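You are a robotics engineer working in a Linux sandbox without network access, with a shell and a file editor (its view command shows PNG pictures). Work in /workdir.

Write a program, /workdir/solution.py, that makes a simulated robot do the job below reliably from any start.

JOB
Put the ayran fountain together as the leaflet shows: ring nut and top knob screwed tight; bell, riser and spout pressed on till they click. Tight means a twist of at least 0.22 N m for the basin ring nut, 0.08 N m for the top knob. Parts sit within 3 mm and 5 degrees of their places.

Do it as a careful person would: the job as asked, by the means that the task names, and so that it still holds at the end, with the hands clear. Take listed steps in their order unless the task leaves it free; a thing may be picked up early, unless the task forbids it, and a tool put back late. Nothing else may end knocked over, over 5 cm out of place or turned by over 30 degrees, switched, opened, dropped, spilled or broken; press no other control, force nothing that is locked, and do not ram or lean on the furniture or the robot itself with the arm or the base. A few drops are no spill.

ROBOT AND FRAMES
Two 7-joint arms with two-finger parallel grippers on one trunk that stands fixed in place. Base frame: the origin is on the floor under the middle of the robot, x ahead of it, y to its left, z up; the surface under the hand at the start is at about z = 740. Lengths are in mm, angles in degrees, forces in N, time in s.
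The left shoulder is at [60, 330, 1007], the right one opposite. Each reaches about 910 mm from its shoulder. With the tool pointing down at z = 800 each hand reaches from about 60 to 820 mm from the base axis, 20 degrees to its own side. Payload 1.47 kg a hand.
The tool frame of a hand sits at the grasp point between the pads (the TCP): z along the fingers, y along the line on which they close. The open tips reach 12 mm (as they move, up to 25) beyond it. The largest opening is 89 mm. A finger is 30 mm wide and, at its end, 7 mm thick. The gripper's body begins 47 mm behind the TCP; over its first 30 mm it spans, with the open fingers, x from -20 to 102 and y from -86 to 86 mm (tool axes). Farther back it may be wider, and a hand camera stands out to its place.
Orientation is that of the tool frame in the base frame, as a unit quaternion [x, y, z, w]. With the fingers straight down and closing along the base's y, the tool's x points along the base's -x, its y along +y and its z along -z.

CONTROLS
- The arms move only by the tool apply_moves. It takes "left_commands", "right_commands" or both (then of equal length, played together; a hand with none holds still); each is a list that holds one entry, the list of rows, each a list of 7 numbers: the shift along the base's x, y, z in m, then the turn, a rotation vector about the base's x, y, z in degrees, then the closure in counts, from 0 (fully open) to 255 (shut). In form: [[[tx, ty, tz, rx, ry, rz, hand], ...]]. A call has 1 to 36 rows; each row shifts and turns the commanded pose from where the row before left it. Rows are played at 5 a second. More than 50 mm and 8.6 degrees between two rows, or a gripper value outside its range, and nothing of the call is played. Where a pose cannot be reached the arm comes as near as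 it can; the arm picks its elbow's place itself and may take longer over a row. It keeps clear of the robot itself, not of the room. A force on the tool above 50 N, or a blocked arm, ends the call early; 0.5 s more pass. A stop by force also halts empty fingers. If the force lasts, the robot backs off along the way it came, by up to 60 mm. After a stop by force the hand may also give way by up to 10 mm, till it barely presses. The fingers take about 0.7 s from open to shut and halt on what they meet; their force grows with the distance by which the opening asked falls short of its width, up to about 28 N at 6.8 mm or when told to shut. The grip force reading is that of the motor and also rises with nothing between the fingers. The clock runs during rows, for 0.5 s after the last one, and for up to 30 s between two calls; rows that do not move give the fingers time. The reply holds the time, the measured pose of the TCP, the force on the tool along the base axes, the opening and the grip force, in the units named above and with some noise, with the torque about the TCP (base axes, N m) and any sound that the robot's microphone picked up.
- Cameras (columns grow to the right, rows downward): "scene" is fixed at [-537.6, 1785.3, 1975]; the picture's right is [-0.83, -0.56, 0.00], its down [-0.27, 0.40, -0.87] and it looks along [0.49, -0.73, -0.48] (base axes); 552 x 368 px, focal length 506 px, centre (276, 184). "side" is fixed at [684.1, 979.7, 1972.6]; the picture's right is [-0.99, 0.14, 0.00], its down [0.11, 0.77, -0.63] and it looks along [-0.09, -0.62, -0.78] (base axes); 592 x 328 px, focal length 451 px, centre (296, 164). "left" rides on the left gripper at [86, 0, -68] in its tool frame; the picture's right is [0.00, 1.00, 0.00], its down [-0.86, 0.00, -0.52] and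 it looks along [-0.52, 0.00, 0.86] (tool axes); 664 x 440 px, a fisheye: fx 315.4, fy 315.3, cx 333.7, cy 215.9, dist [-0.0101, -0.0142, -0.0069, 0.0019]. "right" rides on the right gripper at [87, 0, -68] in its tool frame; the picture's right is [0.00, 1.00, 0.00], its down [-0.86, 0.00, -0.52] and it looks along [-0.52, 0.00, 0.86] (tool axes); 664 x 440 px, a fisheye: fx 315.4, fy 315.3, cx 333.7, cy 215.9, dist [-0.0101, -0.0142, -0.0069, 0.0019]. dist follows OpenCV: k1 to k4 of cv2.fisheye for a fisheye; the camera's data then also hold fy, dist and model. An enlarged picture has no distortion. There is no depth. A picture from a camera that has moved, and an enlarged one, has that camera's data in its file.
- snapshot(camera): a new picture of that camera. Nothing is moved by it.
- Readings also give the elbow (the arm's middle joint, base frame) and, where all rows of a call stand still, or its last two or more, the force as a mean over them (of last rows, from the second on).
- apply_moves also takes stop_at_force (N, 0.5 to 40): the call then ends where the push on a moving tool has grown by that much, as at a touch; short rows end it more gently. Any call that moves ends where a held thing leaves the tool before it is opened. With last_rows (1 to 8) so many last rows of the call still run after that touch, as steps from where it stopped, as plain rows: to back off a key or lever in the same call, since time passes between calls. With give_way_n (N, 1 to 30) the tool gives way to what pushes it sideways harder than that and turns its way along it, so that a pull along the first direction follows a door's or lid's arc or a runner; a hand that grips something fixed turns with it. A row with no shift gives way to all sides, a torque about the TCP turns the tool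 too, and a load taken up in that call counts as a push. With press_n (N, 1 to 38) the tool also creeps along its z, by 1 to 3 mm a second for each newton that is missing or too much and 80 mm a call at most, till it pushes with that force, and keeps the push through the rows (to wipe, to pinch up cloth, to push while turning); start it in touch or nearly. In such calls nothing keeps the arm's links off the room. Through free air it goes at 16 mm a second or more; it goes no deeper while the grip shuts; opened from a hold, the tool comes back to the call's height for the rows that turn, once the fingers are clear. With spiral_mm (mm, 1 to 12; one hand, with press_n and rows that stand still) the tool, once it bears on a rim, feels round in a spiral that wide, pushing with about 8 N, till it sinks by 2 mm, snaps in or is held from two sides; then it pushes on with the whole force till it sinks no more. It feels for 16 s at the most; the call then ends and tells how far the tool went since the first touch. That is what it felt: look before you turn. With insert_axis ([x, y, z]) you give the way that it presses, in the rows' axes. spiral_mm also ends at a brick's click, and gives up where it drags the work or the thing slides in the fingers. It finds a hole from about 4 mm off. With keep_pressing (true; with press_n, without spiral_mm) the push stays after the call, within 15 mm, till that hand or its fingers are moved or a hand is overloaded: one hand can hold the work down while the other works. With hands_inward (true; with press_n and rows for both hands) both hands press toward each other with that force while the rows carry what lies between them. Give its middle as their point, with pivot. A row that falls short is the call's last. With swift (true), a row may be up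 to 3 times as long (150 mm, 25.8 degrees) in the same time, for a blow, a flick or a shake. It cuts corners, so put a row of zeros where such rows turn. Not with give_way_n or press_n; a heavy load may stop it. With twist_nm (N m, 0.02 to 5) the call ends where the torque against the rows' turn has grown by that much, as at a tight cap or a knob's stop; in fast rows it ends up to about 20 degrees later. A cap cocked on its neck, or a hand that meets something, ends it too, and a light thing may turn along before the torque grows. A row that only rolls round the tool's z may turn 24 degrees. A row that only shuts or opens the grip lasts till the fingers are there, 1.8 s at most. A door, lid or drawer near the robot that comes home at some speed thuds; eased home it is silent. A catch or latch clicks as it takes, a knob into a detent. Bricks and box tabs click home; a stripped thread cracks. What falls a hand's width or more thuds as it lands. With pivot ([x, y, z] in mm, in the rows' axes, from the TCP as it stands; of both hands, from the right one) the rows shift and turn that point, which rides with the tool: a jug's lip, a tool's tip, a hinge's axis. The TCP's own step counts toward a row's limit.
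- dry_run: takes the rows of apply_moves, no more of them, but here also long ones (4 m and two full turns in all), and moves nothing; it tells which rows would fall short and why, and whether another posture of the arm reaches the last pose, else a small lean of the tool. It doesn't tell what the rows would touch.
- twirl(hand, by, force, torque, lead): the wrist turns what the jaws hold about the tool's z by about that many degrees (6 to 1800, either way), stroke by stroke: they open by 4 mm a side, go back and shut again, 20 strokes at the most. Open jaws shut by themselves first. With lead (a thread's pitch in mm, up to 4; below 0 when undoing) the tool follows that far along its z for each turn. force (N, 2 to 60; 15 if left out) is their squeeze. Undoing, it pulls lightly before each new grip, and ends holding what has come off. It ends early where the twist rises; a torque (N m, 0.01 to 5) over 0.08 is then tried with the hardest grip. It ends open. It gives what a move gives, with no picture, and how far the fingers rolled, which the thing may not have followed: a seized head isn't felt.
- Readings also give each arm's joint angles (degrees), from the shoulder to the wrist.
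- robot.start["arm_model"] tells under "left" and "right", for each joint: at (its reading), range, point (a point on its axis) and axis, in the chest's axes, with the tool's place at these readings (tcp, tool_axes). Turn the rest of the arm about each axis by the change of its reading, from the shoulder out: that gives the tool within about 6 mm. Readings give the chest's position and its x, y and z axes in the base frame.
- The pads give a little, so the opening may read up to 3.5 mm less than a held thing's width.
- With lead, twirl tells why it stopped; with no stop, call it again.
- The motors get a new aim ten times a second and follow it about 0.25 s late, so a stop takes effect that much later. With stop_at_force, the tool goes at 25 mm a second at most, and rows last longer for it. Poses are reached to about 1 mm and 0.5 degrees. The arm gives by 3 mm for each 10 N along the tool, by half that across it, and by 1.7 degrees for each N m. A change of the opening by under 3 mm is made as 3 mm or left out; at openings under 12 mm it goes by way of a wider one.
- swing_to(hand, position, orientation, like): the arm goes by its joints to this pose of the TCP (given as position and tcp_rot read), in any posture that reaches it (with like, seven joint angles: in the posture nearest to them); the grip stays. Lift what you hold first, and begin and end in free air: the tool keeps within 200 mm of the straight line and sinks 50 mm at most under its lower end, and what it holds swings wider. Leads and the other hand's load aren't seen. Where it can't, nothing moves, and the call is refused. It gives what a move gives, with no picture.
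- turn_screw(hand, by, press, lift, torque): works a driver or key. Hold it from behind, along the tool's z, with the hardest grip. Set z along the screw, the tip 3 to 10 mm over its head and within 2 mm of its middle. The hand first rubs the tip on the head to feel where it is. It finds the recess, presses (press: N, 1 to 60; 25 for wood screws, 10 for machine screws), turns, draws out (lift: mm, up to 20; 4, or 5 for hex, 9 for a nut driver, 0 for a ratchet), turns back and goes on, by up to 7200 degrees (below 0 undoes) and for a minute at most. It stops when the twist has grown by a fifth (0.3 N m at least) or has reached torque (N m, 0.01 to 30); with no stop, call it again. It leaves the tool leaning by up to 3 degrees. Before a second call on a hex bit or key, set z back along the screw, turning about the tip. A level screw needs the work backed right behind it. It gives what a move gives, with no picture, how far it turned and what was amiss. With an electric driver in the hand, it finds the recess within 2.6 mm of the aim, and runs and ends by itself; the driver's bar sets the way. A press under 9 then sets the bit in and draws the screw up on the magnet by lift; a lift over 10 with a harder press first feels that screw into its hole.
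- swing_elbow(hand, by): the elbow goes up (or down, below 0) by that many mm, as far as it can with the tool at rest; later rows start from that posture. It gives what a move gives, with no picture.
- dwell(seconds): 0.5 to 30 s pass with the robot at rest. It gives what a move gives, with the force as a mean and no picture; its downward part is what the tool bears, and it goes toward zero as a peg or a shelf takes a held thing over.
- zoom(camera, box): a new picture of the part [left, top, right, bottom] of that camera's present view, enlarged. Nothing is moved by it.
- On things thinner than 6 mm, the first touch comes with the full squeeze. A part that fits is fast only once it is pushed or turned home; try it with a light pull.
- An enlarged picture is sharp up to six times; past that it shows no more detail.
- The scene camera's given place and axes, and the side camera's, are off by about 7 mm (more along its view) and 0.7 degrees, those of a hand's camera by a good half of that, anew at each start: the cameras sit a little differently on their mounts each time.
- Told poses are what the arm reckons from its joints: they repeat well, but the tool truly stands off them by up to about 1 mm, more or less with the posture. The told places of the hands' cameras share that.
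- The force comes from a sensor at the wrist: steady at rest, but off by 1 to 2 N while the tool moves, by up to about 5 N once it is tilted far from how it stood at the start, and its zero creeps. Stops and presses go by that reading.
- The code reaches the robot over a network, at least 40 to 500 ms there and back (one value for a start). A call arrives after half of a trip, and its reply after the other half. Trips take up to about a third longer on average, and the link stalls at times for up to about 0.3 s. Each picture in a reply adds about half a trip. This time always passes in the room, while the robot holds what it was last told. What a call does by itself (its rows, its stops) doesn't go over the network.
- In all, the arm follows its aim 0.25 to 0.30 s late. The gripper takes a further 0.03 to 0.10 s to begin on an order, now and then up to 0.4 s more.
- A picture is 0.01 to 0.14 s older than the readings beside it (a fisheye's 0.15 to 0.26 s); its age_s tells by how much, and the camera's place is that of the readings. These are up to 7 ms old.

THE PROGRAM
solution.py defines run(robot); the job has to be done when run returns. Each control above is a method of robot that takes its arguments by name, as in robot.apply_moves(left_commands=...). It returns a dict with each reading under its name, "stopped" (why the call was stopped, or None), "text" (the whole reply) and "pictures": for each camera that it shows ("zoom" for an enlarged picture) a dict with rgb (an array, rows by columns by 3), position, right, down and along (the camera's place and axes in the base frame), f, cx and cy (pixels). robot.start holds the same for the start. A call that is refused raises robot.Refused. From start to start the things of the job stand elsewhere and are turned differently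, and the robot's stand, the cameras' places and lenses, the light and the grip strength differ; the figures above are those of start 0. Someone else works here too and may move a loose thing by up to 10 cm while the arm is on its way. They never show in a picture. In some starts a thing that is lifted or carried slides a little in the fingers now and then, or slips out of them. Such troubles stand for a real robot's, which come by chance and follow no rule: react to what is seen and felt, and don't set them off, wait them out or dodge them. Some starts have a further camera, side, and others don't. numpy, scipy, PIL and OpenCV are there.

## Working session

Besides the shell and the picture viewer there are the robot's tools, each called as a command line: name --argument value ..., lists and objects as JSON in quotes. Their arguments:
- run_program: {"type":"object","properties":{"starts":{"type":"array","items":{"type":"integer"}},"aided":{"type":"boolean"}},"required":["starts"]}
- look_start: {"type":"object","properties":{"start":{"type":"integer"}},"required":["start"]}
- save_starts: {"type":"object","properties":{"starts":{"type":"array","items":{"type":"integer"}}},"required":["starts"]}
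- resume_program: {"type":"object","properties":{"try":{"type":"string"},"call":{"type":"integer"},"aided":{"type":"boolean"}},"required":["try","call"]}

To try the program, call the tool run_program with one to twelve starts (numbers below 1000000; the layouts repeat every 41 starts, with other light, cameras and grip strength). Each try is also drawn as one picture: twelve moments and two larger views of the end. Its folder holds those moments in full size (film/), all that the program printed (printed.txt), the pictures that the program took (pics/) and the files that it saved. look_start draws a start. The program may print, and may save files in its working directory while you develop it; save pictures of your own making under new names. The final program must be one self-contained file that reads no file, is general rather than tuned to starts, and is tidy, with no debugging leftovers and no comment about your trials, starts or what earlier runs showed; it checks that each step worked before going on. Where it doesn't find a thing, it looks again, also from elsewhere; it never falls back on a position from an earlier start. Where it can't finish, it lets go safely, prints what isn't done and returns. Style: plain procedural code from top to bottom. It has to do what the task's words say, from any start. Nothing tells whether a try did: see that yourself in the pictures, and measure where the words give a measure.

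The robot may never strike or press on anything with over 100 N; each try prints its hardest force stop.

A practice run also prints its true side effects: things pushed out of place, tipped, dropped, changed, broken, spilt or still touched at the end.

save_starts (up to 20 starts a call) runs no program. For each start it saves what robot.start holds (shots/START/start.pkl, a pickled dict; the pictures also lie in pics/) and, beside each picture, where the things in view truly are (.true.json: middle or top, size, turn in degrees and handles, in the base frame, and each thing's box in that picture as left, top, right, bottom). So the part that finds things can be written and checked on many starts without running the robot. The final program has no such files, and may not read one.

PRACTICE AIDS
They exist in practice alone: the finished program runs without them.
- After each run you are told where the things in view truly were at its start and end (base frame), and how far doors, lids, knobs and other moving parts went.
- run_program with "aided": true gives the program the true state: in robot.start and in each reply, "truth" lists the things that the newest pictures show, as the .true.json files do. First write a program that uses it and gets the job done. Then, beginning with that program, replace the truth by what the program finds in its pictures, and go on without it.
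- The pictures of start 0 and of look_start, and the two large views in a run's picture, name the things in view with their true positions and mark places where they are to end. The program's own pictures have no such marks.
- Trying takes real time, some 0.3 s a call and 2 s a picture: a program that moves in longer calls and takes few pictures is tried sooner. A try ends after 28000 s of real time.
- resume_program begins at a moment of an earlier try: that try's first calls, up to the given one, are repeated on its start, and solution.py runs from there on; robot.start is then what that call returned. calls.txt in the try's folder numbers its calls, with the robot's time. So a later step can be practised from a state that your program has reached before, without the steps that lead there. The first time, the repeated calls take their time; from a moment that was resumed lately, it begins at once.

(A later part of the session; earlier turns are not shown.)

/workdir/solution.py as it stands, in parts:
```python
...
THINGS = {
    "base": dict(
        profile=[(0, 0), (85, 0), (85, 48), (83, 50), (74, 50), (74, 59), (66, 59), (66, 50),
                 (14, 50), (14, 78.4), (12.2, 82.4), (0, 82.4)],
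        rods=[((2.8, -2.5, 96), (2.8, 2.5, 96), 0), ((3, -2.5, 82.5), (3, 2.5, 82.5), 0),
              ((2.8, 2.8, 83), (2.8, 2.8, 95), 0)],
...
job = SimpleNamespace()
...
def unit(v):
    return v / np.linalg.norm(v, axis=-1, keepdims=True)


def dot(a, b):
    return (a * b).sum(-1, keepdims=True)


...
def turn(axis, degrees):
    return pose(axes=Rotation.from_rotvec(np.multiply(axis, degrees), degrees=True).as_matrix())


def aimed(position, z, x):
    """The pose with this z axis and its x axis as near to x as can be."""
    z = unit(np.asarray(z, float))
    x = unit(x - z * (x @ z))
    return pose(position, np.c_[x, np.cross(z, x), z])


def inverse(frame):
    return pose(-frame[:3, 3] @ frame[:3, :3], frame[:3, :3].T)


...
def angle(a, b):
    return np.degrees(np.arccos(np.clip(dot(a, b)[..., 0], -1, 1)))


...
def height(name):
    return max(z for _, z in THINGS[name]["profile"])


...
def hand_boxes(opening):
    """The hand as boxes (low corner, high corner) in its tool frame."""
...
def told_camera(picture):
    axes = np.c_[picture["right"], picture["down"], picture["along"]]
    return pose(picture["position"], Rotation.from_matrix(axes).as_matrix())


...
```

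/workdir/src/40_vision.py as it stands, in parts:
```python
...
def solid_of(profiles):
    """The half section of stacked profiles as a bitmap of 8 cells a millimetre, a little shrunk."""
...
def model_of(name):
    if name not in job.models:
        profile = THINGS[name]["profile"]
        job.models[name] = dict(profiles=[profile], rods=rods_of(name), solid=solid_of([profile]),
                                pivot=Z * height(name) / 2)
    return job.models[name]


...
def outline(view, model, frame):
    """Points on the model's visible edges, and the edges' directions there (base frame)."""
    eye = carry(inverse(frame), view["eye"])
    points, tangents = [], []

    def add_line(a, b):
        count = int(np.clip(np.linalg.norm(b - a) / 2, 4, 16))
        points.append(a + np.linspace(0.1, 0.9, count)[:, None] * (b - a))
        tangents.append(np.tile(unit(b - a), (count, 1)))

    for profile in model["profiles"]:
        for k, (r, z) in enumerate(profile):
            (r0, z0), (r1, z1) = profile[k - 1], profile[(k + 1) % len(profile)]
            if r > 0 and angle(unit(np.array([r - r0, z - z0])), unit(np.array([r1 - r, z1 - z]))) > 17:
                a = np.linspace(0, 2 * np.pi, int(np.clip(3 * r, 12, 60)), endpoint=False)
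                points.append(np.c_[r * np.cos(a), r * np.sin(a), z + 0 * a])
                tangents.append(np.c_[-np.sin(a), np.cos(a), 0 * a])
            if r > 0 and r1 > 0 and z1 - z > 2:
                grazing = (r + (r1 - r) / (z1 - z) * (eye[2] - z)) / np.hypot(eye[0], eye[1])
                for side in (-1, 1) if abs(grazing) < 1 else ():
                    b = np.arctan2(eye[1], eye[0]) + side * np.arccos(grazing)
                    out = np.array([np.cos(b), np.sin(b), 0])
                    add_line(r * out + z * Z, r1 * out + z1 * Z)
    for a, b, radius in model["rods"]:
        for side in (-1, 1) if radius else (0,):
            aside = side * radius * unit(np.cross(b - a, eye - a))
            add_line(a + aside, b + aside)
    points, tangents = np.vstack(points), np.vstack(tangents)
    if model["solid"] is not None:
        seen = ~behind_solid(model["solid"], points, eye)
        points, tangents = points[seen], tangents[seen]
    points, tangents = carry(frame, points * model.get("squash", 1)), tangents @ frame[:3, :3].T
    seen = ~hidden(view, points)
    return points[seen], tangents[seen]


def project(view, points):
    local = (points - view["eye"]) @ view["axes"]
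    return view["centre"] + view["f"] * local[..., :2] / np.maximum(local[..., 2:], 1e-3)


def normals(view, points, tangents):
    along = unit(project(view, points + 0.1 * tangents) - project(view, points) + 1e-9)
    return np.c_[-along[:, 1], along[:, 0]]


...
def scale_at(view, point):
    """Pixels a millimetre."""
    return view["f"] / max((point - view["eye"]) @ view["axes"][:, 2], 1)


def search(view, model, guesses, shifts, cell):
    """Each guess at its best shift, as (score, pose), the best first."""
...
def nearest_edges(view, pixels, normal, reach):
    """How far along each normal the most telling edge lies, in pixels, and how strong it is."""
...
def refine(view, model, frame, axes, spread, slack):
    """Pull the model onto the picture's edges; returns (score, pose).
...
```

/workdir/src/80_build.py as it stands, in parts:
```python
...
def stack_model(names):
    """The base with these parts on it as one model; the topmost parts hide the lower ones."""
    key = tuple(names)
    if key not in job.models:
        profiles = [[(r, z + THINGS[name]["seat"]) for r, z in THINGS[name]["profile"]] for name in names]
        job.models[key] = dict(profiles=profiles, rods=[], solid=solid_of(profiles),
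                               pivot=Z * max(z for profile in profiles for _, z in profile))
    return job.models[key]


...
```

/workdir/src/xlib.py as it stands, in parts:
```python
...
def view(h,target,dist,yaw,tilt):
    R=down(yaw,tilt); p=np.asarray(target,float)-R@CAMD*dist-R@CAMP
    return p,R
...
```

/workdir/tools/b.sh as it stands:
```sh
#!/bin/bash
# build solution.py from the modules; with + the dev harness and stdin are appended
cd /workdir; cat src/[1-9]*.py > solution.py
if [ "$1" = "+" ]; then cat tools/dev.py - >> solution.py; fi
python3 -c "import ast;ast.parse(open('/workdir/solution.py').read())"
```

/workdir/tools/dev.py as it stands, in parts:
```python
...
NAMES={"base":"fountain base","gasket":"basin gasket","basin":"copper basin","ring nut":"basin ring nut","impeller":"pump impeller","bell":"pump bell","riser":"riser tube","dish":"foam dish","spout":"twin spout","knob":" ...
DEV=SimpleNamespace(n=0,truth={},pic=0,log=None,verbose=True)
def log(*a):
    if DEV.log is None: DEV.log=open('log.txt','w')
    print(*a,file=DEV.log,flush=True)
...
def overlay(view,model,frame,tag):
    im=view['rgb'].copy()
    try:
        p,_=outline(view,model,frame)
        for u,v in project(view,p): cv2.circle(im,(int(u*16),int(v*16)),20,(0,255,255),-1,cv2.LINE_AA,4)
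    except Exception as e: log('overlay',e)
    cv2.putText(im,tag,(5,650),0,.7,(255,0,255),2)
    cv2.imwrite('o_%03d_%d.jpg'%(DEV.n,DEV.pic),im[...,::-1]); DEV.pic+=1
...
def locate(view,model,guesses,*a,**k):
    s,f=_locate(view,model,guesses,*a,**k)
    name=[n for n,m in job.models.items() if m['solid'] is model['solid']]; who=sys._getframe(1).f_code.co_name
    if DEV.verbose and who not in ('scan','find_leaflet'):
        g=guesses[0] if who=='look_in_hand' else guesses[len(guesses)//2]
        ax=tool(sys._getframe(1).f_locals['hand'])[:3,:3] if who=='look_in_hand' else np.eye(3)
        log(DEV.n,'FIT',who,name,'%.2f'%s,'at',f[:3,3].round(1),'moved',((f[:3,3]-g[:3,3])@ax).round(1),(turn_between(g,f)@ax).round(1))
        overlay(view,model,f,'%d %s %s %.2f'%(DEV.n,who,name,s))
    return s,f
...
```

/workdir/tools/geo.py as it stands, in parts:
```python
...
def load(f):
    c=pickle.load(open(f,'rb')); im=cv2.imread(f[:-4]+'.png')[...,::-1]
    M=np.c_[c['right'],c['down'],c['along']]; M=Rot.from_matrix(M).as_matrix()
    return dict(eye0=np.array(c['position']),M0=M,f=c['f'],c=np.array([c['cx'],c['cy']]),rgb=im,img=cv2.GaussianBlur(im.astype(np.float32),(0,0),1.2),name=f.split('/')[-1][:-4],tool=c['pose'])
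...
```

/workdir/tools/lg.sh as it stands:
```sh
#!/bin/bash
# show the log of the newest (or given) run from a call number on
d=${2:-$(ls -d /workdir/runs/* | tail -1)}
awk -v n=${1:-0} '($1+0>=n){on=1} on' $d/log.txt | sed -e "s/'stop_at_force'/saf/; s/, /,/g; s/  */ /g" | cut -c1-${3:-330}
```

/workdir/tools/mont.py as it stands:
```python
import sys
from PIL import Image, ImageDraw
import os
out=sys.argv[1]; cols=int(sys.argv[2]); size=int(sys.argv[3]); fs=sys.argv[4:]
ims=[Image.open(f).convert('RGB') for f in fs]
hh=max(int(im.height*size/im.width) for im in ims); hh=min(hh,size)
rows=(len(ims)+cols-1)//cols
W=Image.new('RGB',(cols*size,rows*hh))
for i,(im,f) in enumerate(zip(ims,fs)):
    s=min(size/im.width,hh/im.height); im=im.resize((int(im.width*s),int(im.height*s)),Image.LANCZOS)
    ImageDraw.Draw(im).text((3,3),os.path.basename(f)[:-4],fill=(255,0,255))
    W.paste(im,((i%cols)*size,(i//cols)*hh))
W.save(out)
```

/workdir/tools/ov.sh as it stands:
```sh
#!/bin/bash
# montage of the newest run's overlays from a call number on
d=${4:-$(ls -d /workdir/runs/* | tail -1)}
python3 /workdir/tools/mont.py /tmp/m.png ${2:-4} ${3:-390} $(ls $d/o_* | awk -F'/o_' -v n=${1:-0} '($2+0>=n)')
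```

```bash
cd /workdir && tools/lg.sh 0 "" 300 | grep -E "FIT|TRUE|above|saf: [48]|twirl|==|stopped|press|restor|heard"; tools/ov.sh 123 5 312
```

```text
restored /workdir/runs/020_start17/cp_riser.pkl 143 377.3 377.4
== checkpoint riser call 143
147 FIT look_closely ['riser'] 0.47 at [ 584.1 -128.1 758. ] moved [ 1.6 -0.2 -0.2] [-0. 0. -0.7]
156 FIT look_in_hand ['riser'] 0.66 at [400.3 -60.7 833.9] moved [-1.4 0. 1.3] [ 0. -0.2 0.1]
159 FIT hand_over ['riser'] 0.74 at [400.1 -63.5 834. ] moved [-0.3 -2.8 0.1] [ 0. -0.1 0.1]
162 t418 apply l {saf: 4} 4 [399.6,-15.0,874.2] F [0.0,-0.1,0.0] T [0.01,0.03,0.01] w 32.1 g 0.1 | 
TRUE riser [400.0,-28.0,862.0] yaw -108.0 tilt 51 [820.0,905.0]
170 FIT look_in_hand ['riser'] 0.62 at [563.3 97.7 900.4] moved [-0. 0. 1.1] [ 0. 0.6 -0. ]
171 FIT look_at_host ['bell'] 0.84 at [586.3 86.8 803. ] moved [-0.3 -0.2 0.5] [ 0. -0. 0.]
above 1.5772633523486093
TRUE riser [587.0,87.0,895.0] yaw -127.0 tilt 1 [849.0,941.0]
== checkpoint riser_on call 178
179 t447 apply l {'press_n': 10,'give_way_n': 1.5} 8 [586.5,86.6,913.2] F [-1.0,0.2,9.1] T [0.02,0.09,-0.01] w 16.4 g 20.8 | 
above 1.4763113551656488 [-0.3 -0.6 -0.2]
TRUE riser [587.0,87.0,895.0] yaw -127.0 tilt 0 [849.0,941.0]
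181 t449 apply l {'press_n': 16,'give_way_n': 1.5} 8 [586.1,86.5,913.1] F [0.0,0.6,15.6] T [0.01,0.06,0.0] w 16.4 g 20.8 | 
above 1.380178678386983 [-0.4 -1. -0.1]
TRUE riser [586.0,87.0,895.0] yaw -127.0 tilt 0 [849.0,941.0]
183 t451 apply l {'press_n': 22,'give_way_n': 1.5} 8 [586.0,86.9,912.2] F [-1.3,1.0,21.5] T [-0.01,0.08,0.0] w 16.4 g 20.9 | heard: snap
above 0.48390869773606937 [-0.6 -1.2 -0.1]
TRUE riser [586.0,87.0,894.0] yaw -127.0 tilt 0 [848.0,940.0]
TRUE riser [586.0,87.0,894.0] yaw -127.0 tilt 0 [848.0,940.0]
== checkpoint dish call 187
191 FIT look_closely ['dish'] 0.82 at [ 726.6 -219.7 741.1] moved [0.6 0.3 1.1] [-0. -0. 0.]
199 FIT look_in_hand ['dish'] 0.78 at [339.4 19.6 780.2] moved [-0.4 -0.1 -0.6] [-0.1 0.3 0. ]
201 t484 apply r {saf: 3} 11 [336.9,12.1,775.9] F [-0.8,0.7,0.2] T [-0.11,-0.13,-0.01] w 24.8 g 23.4 | stopped in row 11 (right hand): TOUCH
207 FIT look_closely ['dish'] 0.86 at [341.3 18.8 740.5] moved [ 1.3 -1.2 0.5] [-0. -0. 0.]
TRUE dish [341.0,20.0,801.0] yaw 32.0 tilt 0 [785.0,818.0]
216 FIT look_in_hand ['dish'] 0.85 at [541.6 108.9 977.9] moved [-0.4 -0. -0.6] [-0. 0.1 0. ]
217 FIT look_at_host ['riser'] 0.77 at [586.4 86.8 847.9] moved [0.2 0. 0.4] [-0. 0. 0.]
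220 t519 apply l {saf: 6} 23 [587.1,86.9,919.7] F [-0.4,-0.2,-0.1] T [0.05,0.0,-0.01] w 23.9 g 23.8 | stopped in row 22 (left hand): TOUCH
above 1.1401299971643084
TRUE dish [587.0,88.0,900.0] yaw 49.0 tilt 0 [883.0,916.0]
== checkpoint dish_on call 221
TRUE dish [587.0,88.0,900.0] yaw 49.0 tilt 0 [884.0,916.0]
== checkpoint spout call 224
228 FIT look_closely ['spout'] 0.80 at [ 463.1 -110.8 754.2] moved [ 0.1 -0. 0.2] [ 0. -0. -0.2]
236 FIT look_in_hand ['spout'] 0.78 at [ 520.2 -165.4 844.6] moved [-1.6 -0.1 1.1] [ 0.1 1.9 -0.1]
239 FIT hand_over ['spout'] 0.71 at [ 520.5 -168.1 845.6] moved [ 0.3 -2.7 0.9] [ 0.6 1.5 -0.2]
242 t562 apply l {saf: 4} 4 [521.1,-140.7,871.3] F [0.2,-0.1,0.1] T [0.03,0.05,-0.01] w 44.8 g 0.0 | 
TRUE spout [520.0,-154.0,856.0] yaw -179.0 tilt 46 [833.0,880.0]
250 FIT look_in_hand ['spout'] 0.61 at [558.8 85. 973.6] moved [-2.7 -0.1 4.2] [ 0.5 5.2 -0.1]
251 FIT look_at_host ['riser'] 0.57 at [586.3 86.8 847.7] moved [0.1 0.1 0.2] [-0. -0. 0.]
258 t588 apply l {saf: 6} 10 [592.9,87.4,975.7] F [0.2,0.1,-0.9] T [0.0,0.04,-0.01] w 28.0 g 23.6 | stopped in row 6 (left hand): TOUCH
above 12.254013760940438
TRUE spout [590.0,88.0,955.0] yaw -176.0 tilt 8 [931.0,980.0]
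== checkpoint spout_on call 259
260 t590 apply l {'press_n': 10,'give_way_n': 1.5} 8 [591.3,87.3,970.0] F [-0.9,1.4,9.5] T [0.04,0.08,0.0] w 28.0 g 23.5 | 
above 6.530367414341185 [-0.2 0.1 -0. ]
TRUE spout [588.0,88.0,950.0] yaw -176.0 tilt 8 [925.0,974.0]
262 t592 apply l {'press_n': 16,'give_way_n': 1.5} 8 [591.0,87.4,969.5] F [-0.4,1.3,15.5] T [-0.04,0.03,0.01] w 28.0 g 23.5 | 
above 5.983163934685649 [-0.4 -0.4 -0. ]
TRUE spout [588.0,88.0,949.0] yaw -176.0 tilt 8 [925.0,973.0]
264 t595 apply l {'press_n': 22,'give_way_n': 1.5} 8 [589.1,87.2,963.7] F [0.1,0.4,21.9] T [-0.03,0.09,0.0] w 28.0 g 23.4 | heard: snap
above 0.2003874913409618 [ 0.3 -0.1 0.3]
TRUE spout [586.0,87.0,944.0] yaw -176.0 tilt 0 [926.0,962.0]
TRUE spout [586.0,87.0,944.0] yaw -176.0 tilt 0 [926.0,962.0]
== checkpoint knob call 268
272 FIT look_closely ['knob'] 0.69 at [439.5 130.5 751.8] moved [0.2 1.2 0.5] [-0. 0. 0.1]
281 FIT look_in_hand ['knob'] 0.62 at [404.7 131.2 790.9] moved [-2. -0.1 0.2] [0. 0.3 0.3]
283 t628 apply r {saf: 3} 10 [398.3,123.3,771.5] F [-1.2,0.6,0.0] T [-0.08,-0.19,-0.02] w 22.4 g 27.7 | stopped in row 10 (right hand): TOUCH
288 FIT look_closely ['knob'] 0.69 at [411.8 131.2 751.4] moved [ 6.1 -1.6 0.3] [ 0. -0. 2.8]
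297 FIT look_in_hand ['knob'] 0.56 at [ 519.8 -162. 845.3] moved [-0.6 0.1 -0.3] [ 0. -1.7 0.3]
300 FIT hand_over ['knob'] 0.57 at [ 520. -162.5 845.8] moved [ 0.3 -0.5 0.5] [-1. -0.6 0.6]
304 t666 apply l {saf: 4} 4 [519.3,-139.8,868.8] F [0.2,-0.2,-0.1] T [0.02,0.05,0.0] w 39.2 g 0.0 | 
TRUE knob [520.0,-152.0,855.0] yaw -135.0 tilt 47 [833.0,876.0]
312 FIT look_in_hand ['knob'] 0.37 at [567.6 95.5 999.3] moved [ 4.6 0.2 -3.2] [-1.1 1.7 0.1]
313 FIT look_at_host ['spout'] 0.61 at [585.3 87.5 922.1] moved [-1.1 0.7 0.1] [ 0. 0. -0.1]
315 t685 apply l {saf: 5} 7 [581.4,88.7,995.8] F [0.1,0.1,0.2] T [0.01,0.07,0.0] w 22.8 g 27.7 | stopped in row 6 (left hand): TOUCH
321 t692 apply l {saf: 6} 8 [581.6,89.1,989.9] F [0.2,0.2,0.0] T [-0.01,0.09,0.01] w 22.4 g 26.7 | stopped in row 3 (left hand): TOUCH
above 12.533582981659038
TRUE knob [579.0,91.0,971.0] yaw -154.0 tilt 34 [951.0,992.0]
== checkpoint knob_on call 322
323 t698 twirl l {'by': 1500,'force': 15,'torque': 0.12,'lead': 1} [584.9,91.1,991.6] F [0.8,0.0,-1.0] T [0.02,0.07,0.01] w 22.4 g 27.0 | heard: pop / fingers rolled: 83.0 / strokes: 2 / stopped: it has come off its thread and is still held
above 14.285572941807686
TRUE knob [586.0,95.0,973.0] yaw 124.0 tilt 34 [952.0,994.0]
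TRUE spout [585.0,87.0,943.0] yaw -176.0 tilt 0 [925.0,962.0]
326 t702 twirl l {'by': 1500,'force': 15,'torque': 0.12,'lead': 1} [585.9,91.2,992.4] F [1.1,0.1,0.1] T [0.03,0.09,0.0] w 22.4 g 26.6 | fingers rolled: 20.0 / strokes: 1 / stopped: it has come off its thread and is still held
above 15.163802713375958
TRUE knob [587.0,95.0,974.0] yaw 104.0 tilt 35 [953.0,994.0]
TRUE spout [583.0,87.0,944.0] yaw -176.0 tilt 1 [925.0,962.0]
329 t719 twirl l {'by': 1500,'force': 15,'torque': 0.12,'lead': 1} [586.0,92.7,988.7] F [0.6,0.2,0.0] T [-0.02,0.11,0.0] w 0.0 g 22.9 | fingers rolled: 50.0 / strokes: 1 / stopped: the grip shut on nothing
above 11.379547195219061
TRUE knob [608.0,96.0,899.0] yaw -153.0 tilt 90 [883.0,916.0]
TRUE spout [586.0,87.0,945.0] yaw -177.0 tilt 0 [927.0,963.0]
332 t722 twirl l {'by': 1500,'force': 15,'torque': 0.12,'lead': 1} [586.0,92.7,988.7] F [0.4,0.1,-0.1] T [0.0,0.08,-0.01] w 0.0 g 22.5 | fingers rolled: 0.0 / strokes: 0 / stopped: the jaws are shut,and hold nothing
above 11.379547195219061
TRUE knob [608.0,96.0,899.0] yaw -153.0 tilt 90 [883.0,916.0]
TRUE spout [586.0,87.0,945.0] yaw -177.0 tilt 0 [927.0,963.0]
TRUE knob [609.0,97.0,899.0] yaw -155.0 tilt 90 [883.0,915.0]
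```

View /tmp/m.png

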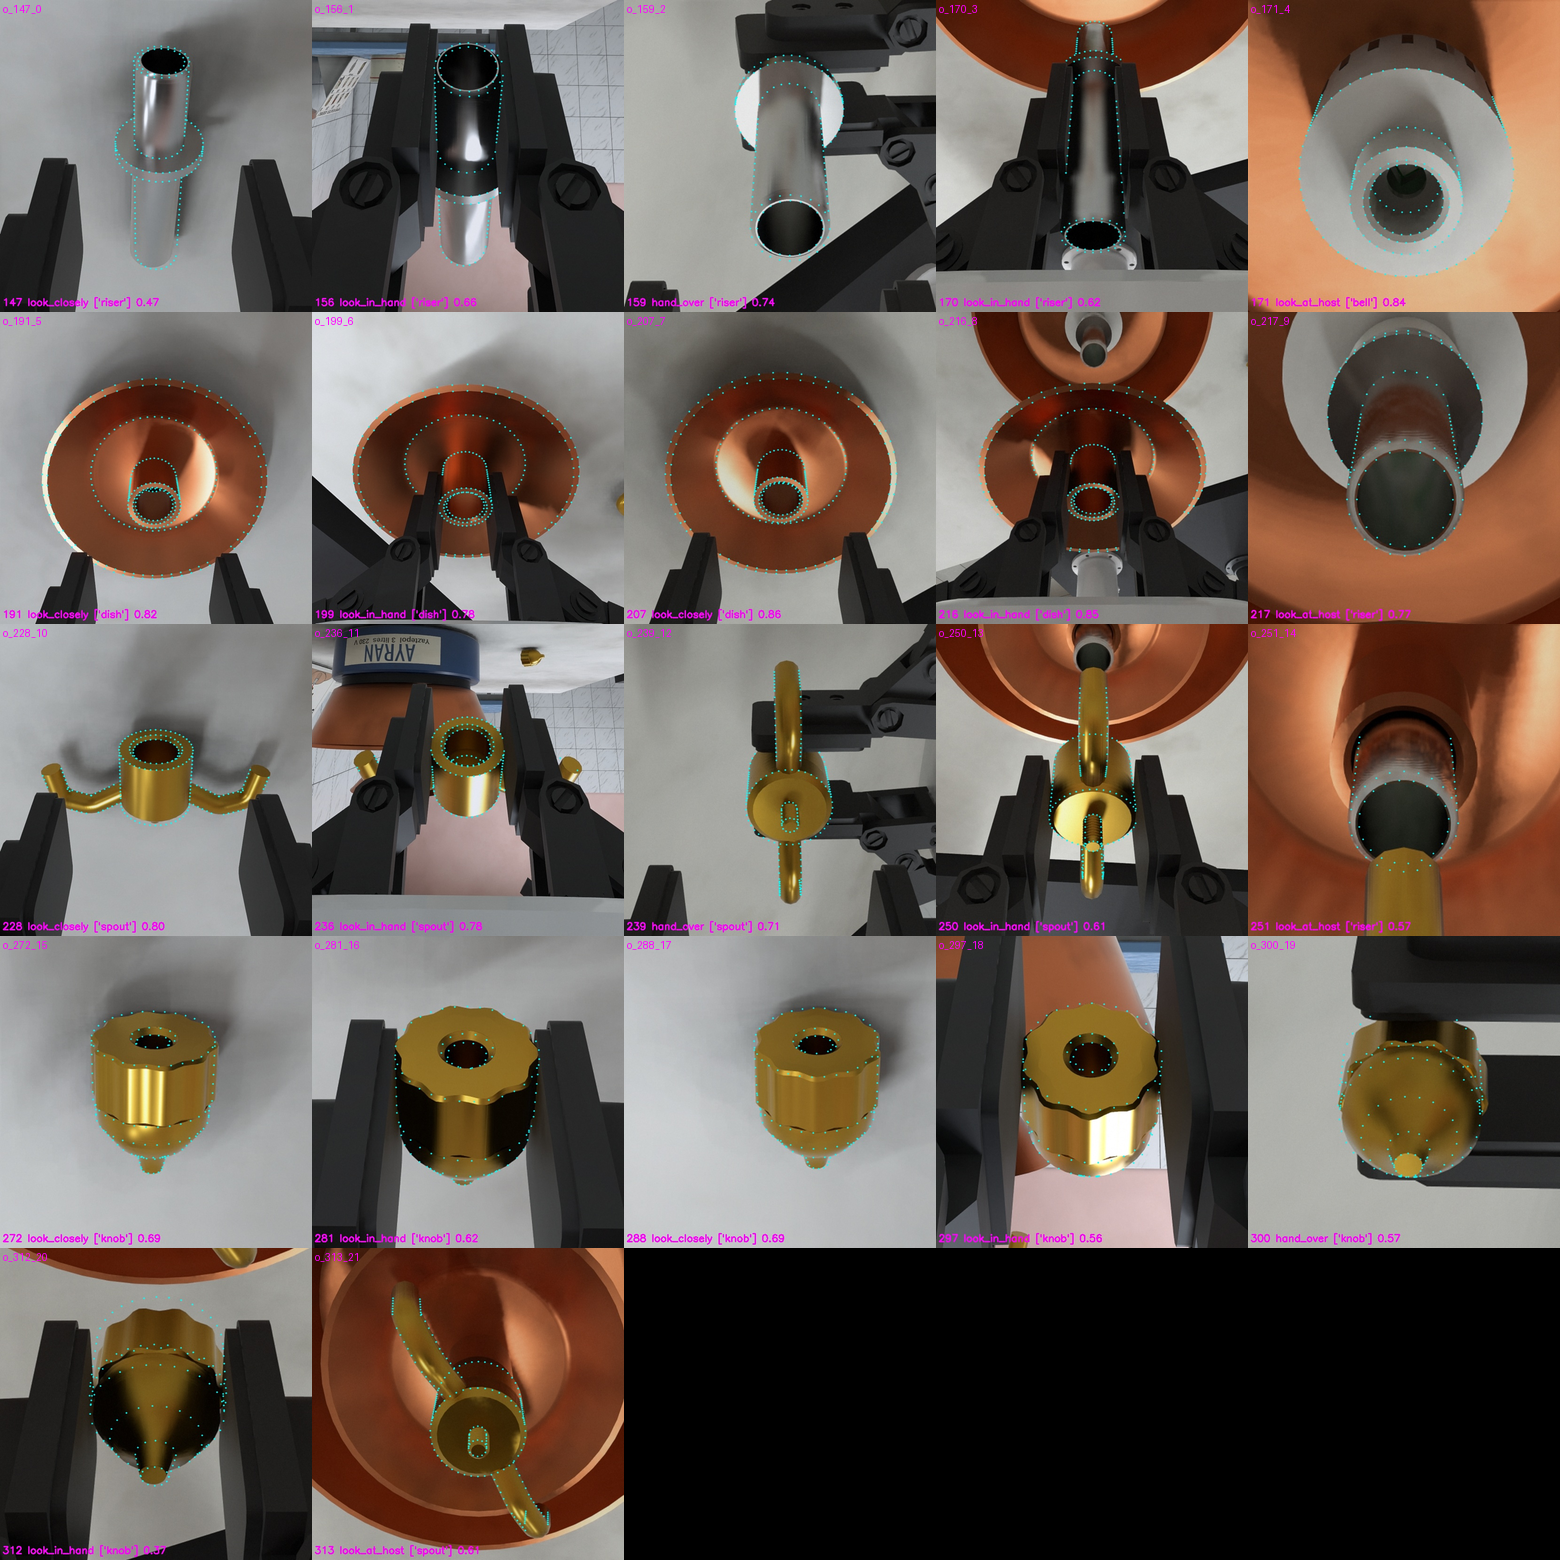

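```bash
cd /workdir
ls runs/021_start17/pics/*zoom.png | tr '\n' ' ' | sed 's/runs.021_start17.pics.//g'; f=($(ls runs/021_start17/pics/*zoom.png)); python3 tools/mont.py /tmp/m.png 3 520 ${f[15]} ${f[16]} ${f[18]} ${f[19]} ${f[20]} ${f[13]}; cp /tmp/m.png /tmp/m1.png;  f=($(ls runs/021_start17/o_*)); python3 tools/mont.py /tmp/m.png 3 520 ${f[15]} ${f[19]} ${f[13]} ${f[10]} ${f[12]} ${f[21]}
```

```text
177_zoom.png 187_zoom.png 190_zoom.png 202_zoom.png 203_zoom.png 223_zoom.png 232_zoom.png 240_zoom.png 250_zoom.png 251_zoom.png 262_zoom.png 270_zoom.png 274_zoom.png 285_zoom.png 286_zoom.png 307_zoom.png 316_zoom.png 324_zoom.png 333_zoom.png 336_zoom.png 349_zoom.png 350_zoom.png 
```

View /tmp/m1.png

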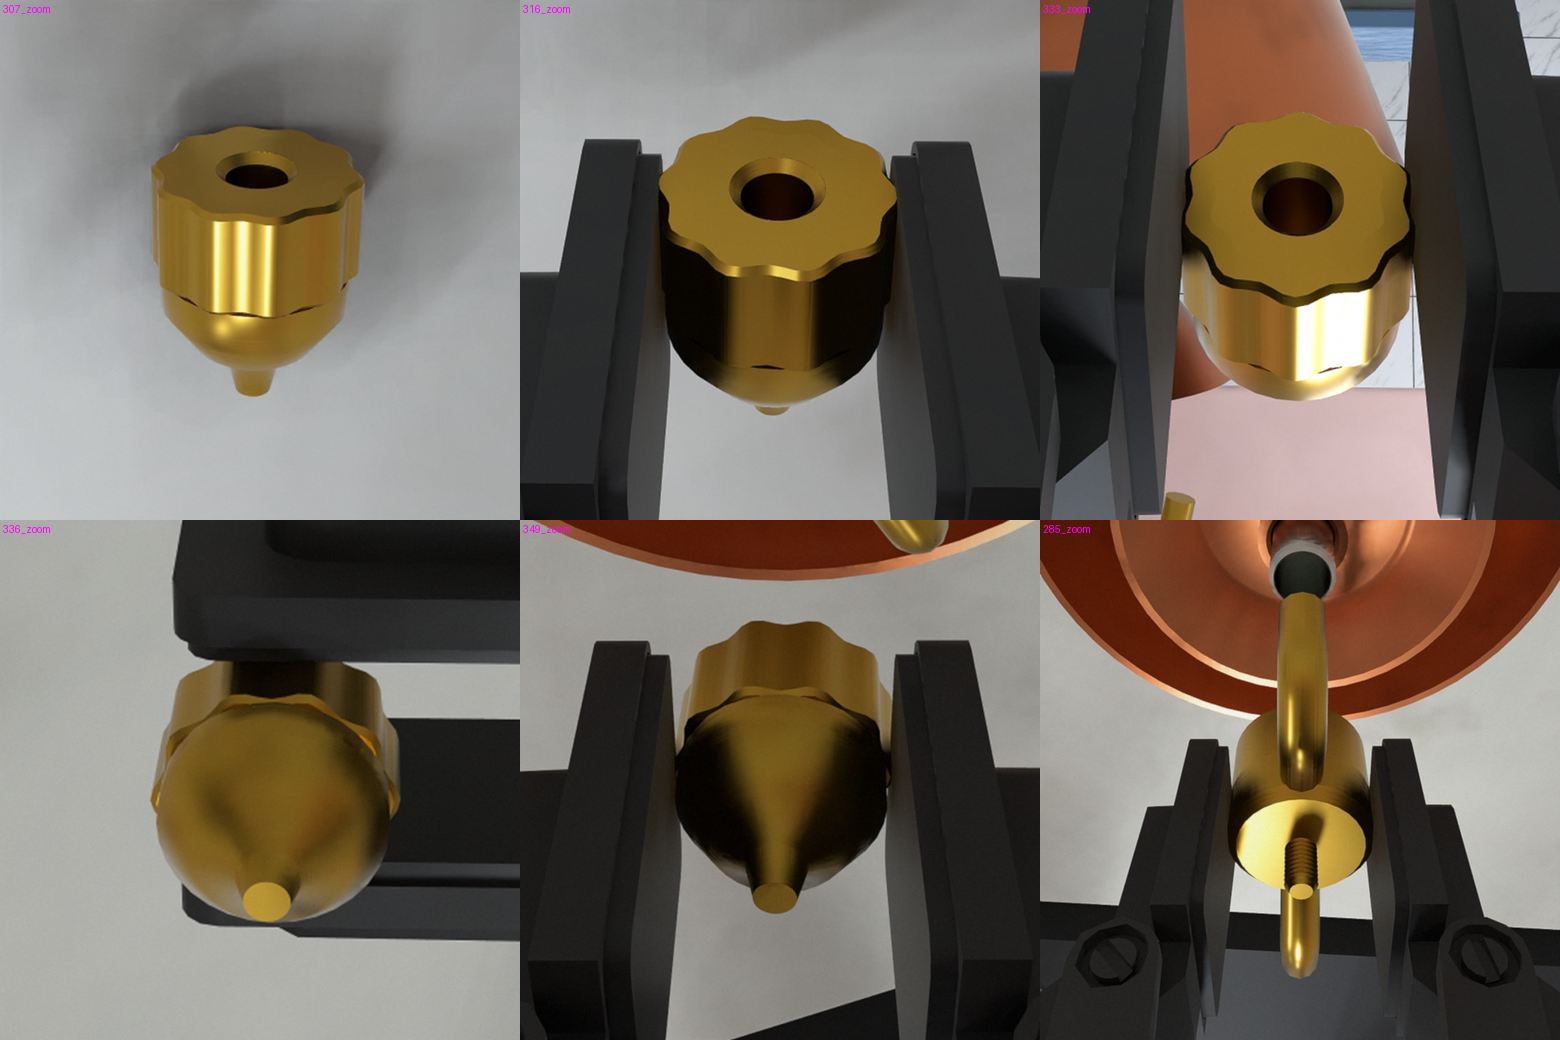

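```bash
cd /workdir && python3 - <<'E'
p='src/40_vision.py'; s=open(p).read()
a=s.index('    for profile in model["profiles"]:\n        for k'); b=s.index('    for a, b, radius in model["rods"]')
s=s[:a]+'''    for profile in model["profiles"]:
        corners = np.array(profile, float)
        sides = unit(np.roll(corners, -1, 0) - corners)
        for (r, z), (r1, z1), before, after in zip(corners, np.roll(corners, -1, 0), np.roll(sides, 1, 0), sides):
            if r == 0:
                continue
            count, depth = model["lobes"] if r == corners[:, 0].max() else (0, 0)
            a = np.linspace(0, 2 * np.pi, int(np.clip(3 * r + 4 * count, 12, 70)), endpoint=False)[:, None]
            out, along = np.cos(a) * X + np.sin(a) * Y, np.cos(a) * Y - np.sin(a) * X
            ring = (r + depth * (1 + np.cos(count * a))) * out + z * Z
            facing = [dot(eye - ring, rise * out - spread * Z)[:, 0] > 0 for spread, rise in (before, after)]
            shows = (angle(before, after) > 42) | (facing[0] != facing[1])
            points.append(ring[shows])
            tangents.append(unit(r * along - depth * count * np.sin(count * a) * out)[shows])
            if r1 > 0 and z1 - z > 2:
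                grazing = (r + (r1 - r) / (z1 - z) * (eye[2] - z)) / np.hypot(eye[0], eye[1])
                for side in (-1, 1) if abs(grazing) < 1 else ():
                    b = np.arctan2(eye[1], eye[0]) + side * np.arccos(grazing)
                    out = np.array([np.cos(b), np.sin(b), 0])
                    add_line((r + 1.7 * depth) * out + z * Z, (r1 + 1.7 * depth) * out + z1 * Z)
'''+s[b:]
s=s.replace('''                                pivot=Z * height(name) / 2)''','''                                lobes=THINGS[name].get("lobes", (0, 0)), pivot=Z * height(name) / 2)''')
s=s.replace("count = int(np.clip(np.linalg.norm(b - a) / 2, 4, 16))","count = int(np.clip(np.linalg.norm(b - a) / 1.5, 4, 24))")
open(p,'w').write(s)
p='src/80_build.py'; s=open(p).read()
s=s.replace("rods=[], solid=solid_of(profiles),","rods=[], solid=solid_of(profiles), lobes=(0, 0),")
open(p,'w').write(s)
p='tools/dev.py'; s=open(p).read()
s=s.replace('''        overlay(view,model,f,''','''        pickle.dump(dict(view={k:v for k,v in view.items() if k not in('smooth','fields','rgb')},png=cv2.imencode('.png',view['rgb'])[1],name=name,who=who,found=f,guess=g,score=s),open('v_%03d_%d.pkl'%(DEV.n,DEV.pic),'wb')) if DEV.keep else 0
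        overlay(view,model,f,''').replace("verbose=True)","verbose=True,keep=False)")
open(p,'w').write(s)
E
cat > tools/shape.py <<'E'
"""offline shape fit on the zooms of a run: python3 shape.py part"""
import sys,pickle,json,glob,re; sys.path.insert(0,'/workdir')
import solution as S
from solution import *
from scipy.optimize import minimize
def views(run,name):
    d=glob.glob('/workdir/runs/'+run+'*')[0]
    cp=pickle.load(open(sorted(glob.glob(d+'/cp_*'))[0],'rb'))[0]; job.__dict__.update(cp); job.models={}; job.clouds={}
    fits=[l for l in open(d+'/log.txt') if ' FIT ' in l]; Z_=sorted(glob.glob(d+'/pics/*zoom.png')); out=[]
    for l,z in zip(fits,Z_):
        if "'%s'"%name not in l: continue
        j=json.load(open(z[:-3]+'json')); cam=told_camera(j); rgb=cv2.imread(z)[...,::-1].copy()
        lines=open(d+'/log.txt').read().split('\n'); k=lines.index(l.rstrip('\n'))
        prev=[x for x in lines[:k] if ' apply ' in x][-1]; hand='left' if ' apply l ' in prev else 'right'; w=float(re.search(r' w ([\d.]+)',prev)[1])
        T=cam@inverse(job.told_mount[hand]); T[:3,3]=eval(re.search(r'\[[^\]]*\]',prev[prev.index(' apply')+8:].split('}')[-1])[0]); cam=T@job.camera[hand]
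        v=dict(rgb=rgb,smooth=cv2.GaussianBlur(rgb.astype(np.float32),(0,0),1.2),fields={},eye=cam[:3,3],axes=cam[:3,:3],f=j['f'],hands=[(T,hand_boxes(w)[:-1])],centre=np.array([j['cx'],j['cy']])-.5,screens=[],T=T,w=w,who=l.split()[2],n=int(l.split()[0]))
        at=np.array([float(x) for x in re.search(r'at \[([^\]]*)\]',l)[1].split()]); mv=np.array([float(x) for x in re.search(r'moved \[([^\]]*)\]',l)[1].split()])
        v['guess']=at-(T[:3,:3]@mv if v['who']=='look_in_hand' else mv)
        out.append(v)
    return out
def sheet(V,F,model,fn,cols=3,size=520):
    ims=[]
    for v,f in zip(V,F):
        im=cv2.resize(v['rgb'],None,fx=2,fy=2); px=project(v,outline(v,model,f)[0])*2+.5
        for u,w in px: cv2.circle(im,(int(u*16),int(w*16)),30,(0,255,255),-1,cv2.LINE_AA,4)
        c=(px.min(0)+px.max(0))/2; h=(px.max(0)-px.min(0)).max()*.56
        M=np.array([[size/2/h,0,-(c[0]-h)*size/2/h],[0,size/2/h,-(c[1]-h)*size/2/h]]); ims.append(cv2.warpAffine(im,M,(size,size),flags=cv2.INTER_AREA))
    while len(ims)%cols: ims.append(ims[0]*0)
    cv2.imwrite(fn,np.vstack([np.hstack(ims[i:i+cols]) for i in range(0,len(ims),cols)])[...,::-1])
def setmodel(name,**k):
    THINGS[name].update(k); job.models={}; return model_of(name)
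def cost(V,F,model):
    c=0
    for v,f in zip(V,F):
        p,t=outline(v,model,f); o,s=nearest_edges(v,project(v,p),normals(v,p,t),6.); o=o/scale_at(v,p.mean(0))
        c-=np.mean(s/(s+4)/(1+(o/.15)**2))
    return c/len(V)
def optimise(name,V,F,make,P,rounds=5,spread=(.5,.5,.5,2,2,4)):
    P=dict(P)
    for it in range(rounds):
        m=setmodel(name,**make(P)); F=[refine(v,m,f,f[:3,:3],spread,.6)[1] for v,f in zip(V,F)]; best=cost(V,F,m)
        for k in P:
            for d in (.4,-.4,.2,-.2,.1,-.1):
                Q=dict(P); Q[k]+=d; c=cost(V,F,setmodel(name,**make(Q)))
                if c<best-1e-4: best,P=c,Q
        print(round(best,3),{k:round(x,2) for k,x in P.items()})
    m=setmodel(name,**make(P))
    print([(v['n'],round(refine(v,m,f,f[:3,:3],spread,.3)[0],2),(f[:3,3]-v['guess']).round(1).tolist()) for v,f in zip(V,F)])
    return m,F
E
tools/b.sh; cat > /tmp/k.py <<'E'
import sys; sys.path.insert(0,'/workdir/tools')
from shape import *
V=views('021','knob')
def make(P): return dict(profile=[(P['ch'],0),(P['r'],0),(P['r'],P['h']),(P['r']-.05,P['h']+.01),(P['d'],P['h']+.02),(P['d1'],P['z1']),(P['d2'],P['z2']),(P['d3'],P['z3']),(P['d4'],28),(0,28),(0,10),(P['b'],10),(P['b'],P['bz'])],lobes=(10,P['w']))
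def make(P): return dict(profile=[(P['ch'],0),(P['r'],0),(P['r'],P['h']),(P['r']-.5,P['h']),(P['r']-.02,P['h']+.3),(P['d1'],P['z1']),(P['d2'],P['z2']),(P['d3'],P['z3']),(P['d4'],28),(0,28),(0,10),(P['b'],10),(P['b'],P['bz'])],lobes=(10,P['w']))
def make(P): return dict(profile=[(P['ch'],0),(P['r'],0),(P['r'],P['h']),(P['r']-.1,P['h']),(min(P['d1'],P['r']-.01),P['z1']),(P['d2'],P['z2']),(P['d3'],P['z3']),(P['d4'],28),(0,28),(0,10),(P['b'],10),(P['b'],P['bz'])],lobes=(10,P['w']))
P=dict(ch=4,r=10.6,h=12,d1=10.5,z1=16,d2=7,z2=21,d3=3,z3=24,d4=2,b=3,bz=1,w=.4)
m=setmodel('knob',**make(P)); F=[]
for v in V:
    T=v['T']; g=v['guess']
    if v['n'] in(272,288): ax=np.array([np.cos(np.radians(-144)),np.sin(np.radians(-144)),0]) if v['n']==272 else -T[:3,0]
    elif v['n'] in(281,297): ax=-T[:3,0]
    else: ax=-T[:3,2]
    if v['n']==288: g=np.array([411.8,131.2,751.4])
    G=[aimed(g,ax,np.array([.3,.5,.8]))@turn(Z,a) for a in range(0,36,4)]
    s,f=locate(v,m,G,v['axes'],3,(1,1,.7,2,2,2),.4); F.append(f); print(v['n'],round(s,2))
m,F=optimise('knob',V,F,make,P)
sheet(V,F,m,'/tmp/m.png')
E
python3 /tmp/k.py
```

```text
272 0.65
281 0.59
288 0.64
297 0.6
300 0.58
312 0.56
-0.491 {'ch': 4.7, 'r': 10.6, 'h': 11.9, 'd1': 10.5, 'z1': 15.9, 'd2': 7, 'z2': 21, 'd3': 3, 'z3': 24, 'd4': 2, 'b': 3.2, 'bz': 0.9, 'w': 0.4}
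-0.51 {'ch': 4.7, 'r': 10.6, 'h': 11.7, 'd1': 10.5, 'z1': 15.9, 'd2': 7, 'z2': 21, 'd3': 3, 'z3': 24, 'd4': 2, 'b': 3.3, 'bz': 0.8, 'w': 0.4}
-0.54 {'ch': 4.5, 'r': 10.6, 'h': 11.4, 'd1': 10.5, 'z1': 15.9, 'd2': 7, 'z2': 21, 'd3': 3, 'z3': 24.1, 'd4': 2, 'b': 3.4, 'bz': 0.6, 'w': 0.4}
-0.552 {'ch': 4.4, 'r': 10.6, 'h': 11.4, 'd1': 10.5, 'z1': 15.9, 'd2': 7, 'z2': 21, 'd3': 3, 'z3': 24.1, 'd4': 2, 'b': 3.4, 'bz': 0.6, 'w': 0.4}
-0.553 {'ch': 4.2, 'r': 10.6, 'h': 11.4, 'd1': 10.5, 'z1': 15.9, 'd2': 7, 'z2': 21, 'd3': 3, 'z3': 24.2, 'd4': 2, 'b': 3.4, 'bz': 0.6, 'w': 0.4}
[(272, np.float32(0.56), [0.4, 1.0, 0.9]), (281, np.float32(0.7), [-1.1, -1.9, -0.1]), (288, np.float32(0.69), [6.4, -2.6, -0.7]), (297, np.float32(0.69), [0.1, 0.9, 1.3]), (300, np.float32(0.79), [-0.1, -1.3, 0.7]), (312, np.float32(0.8), [-1.4, 0.4, -1.4])]
```

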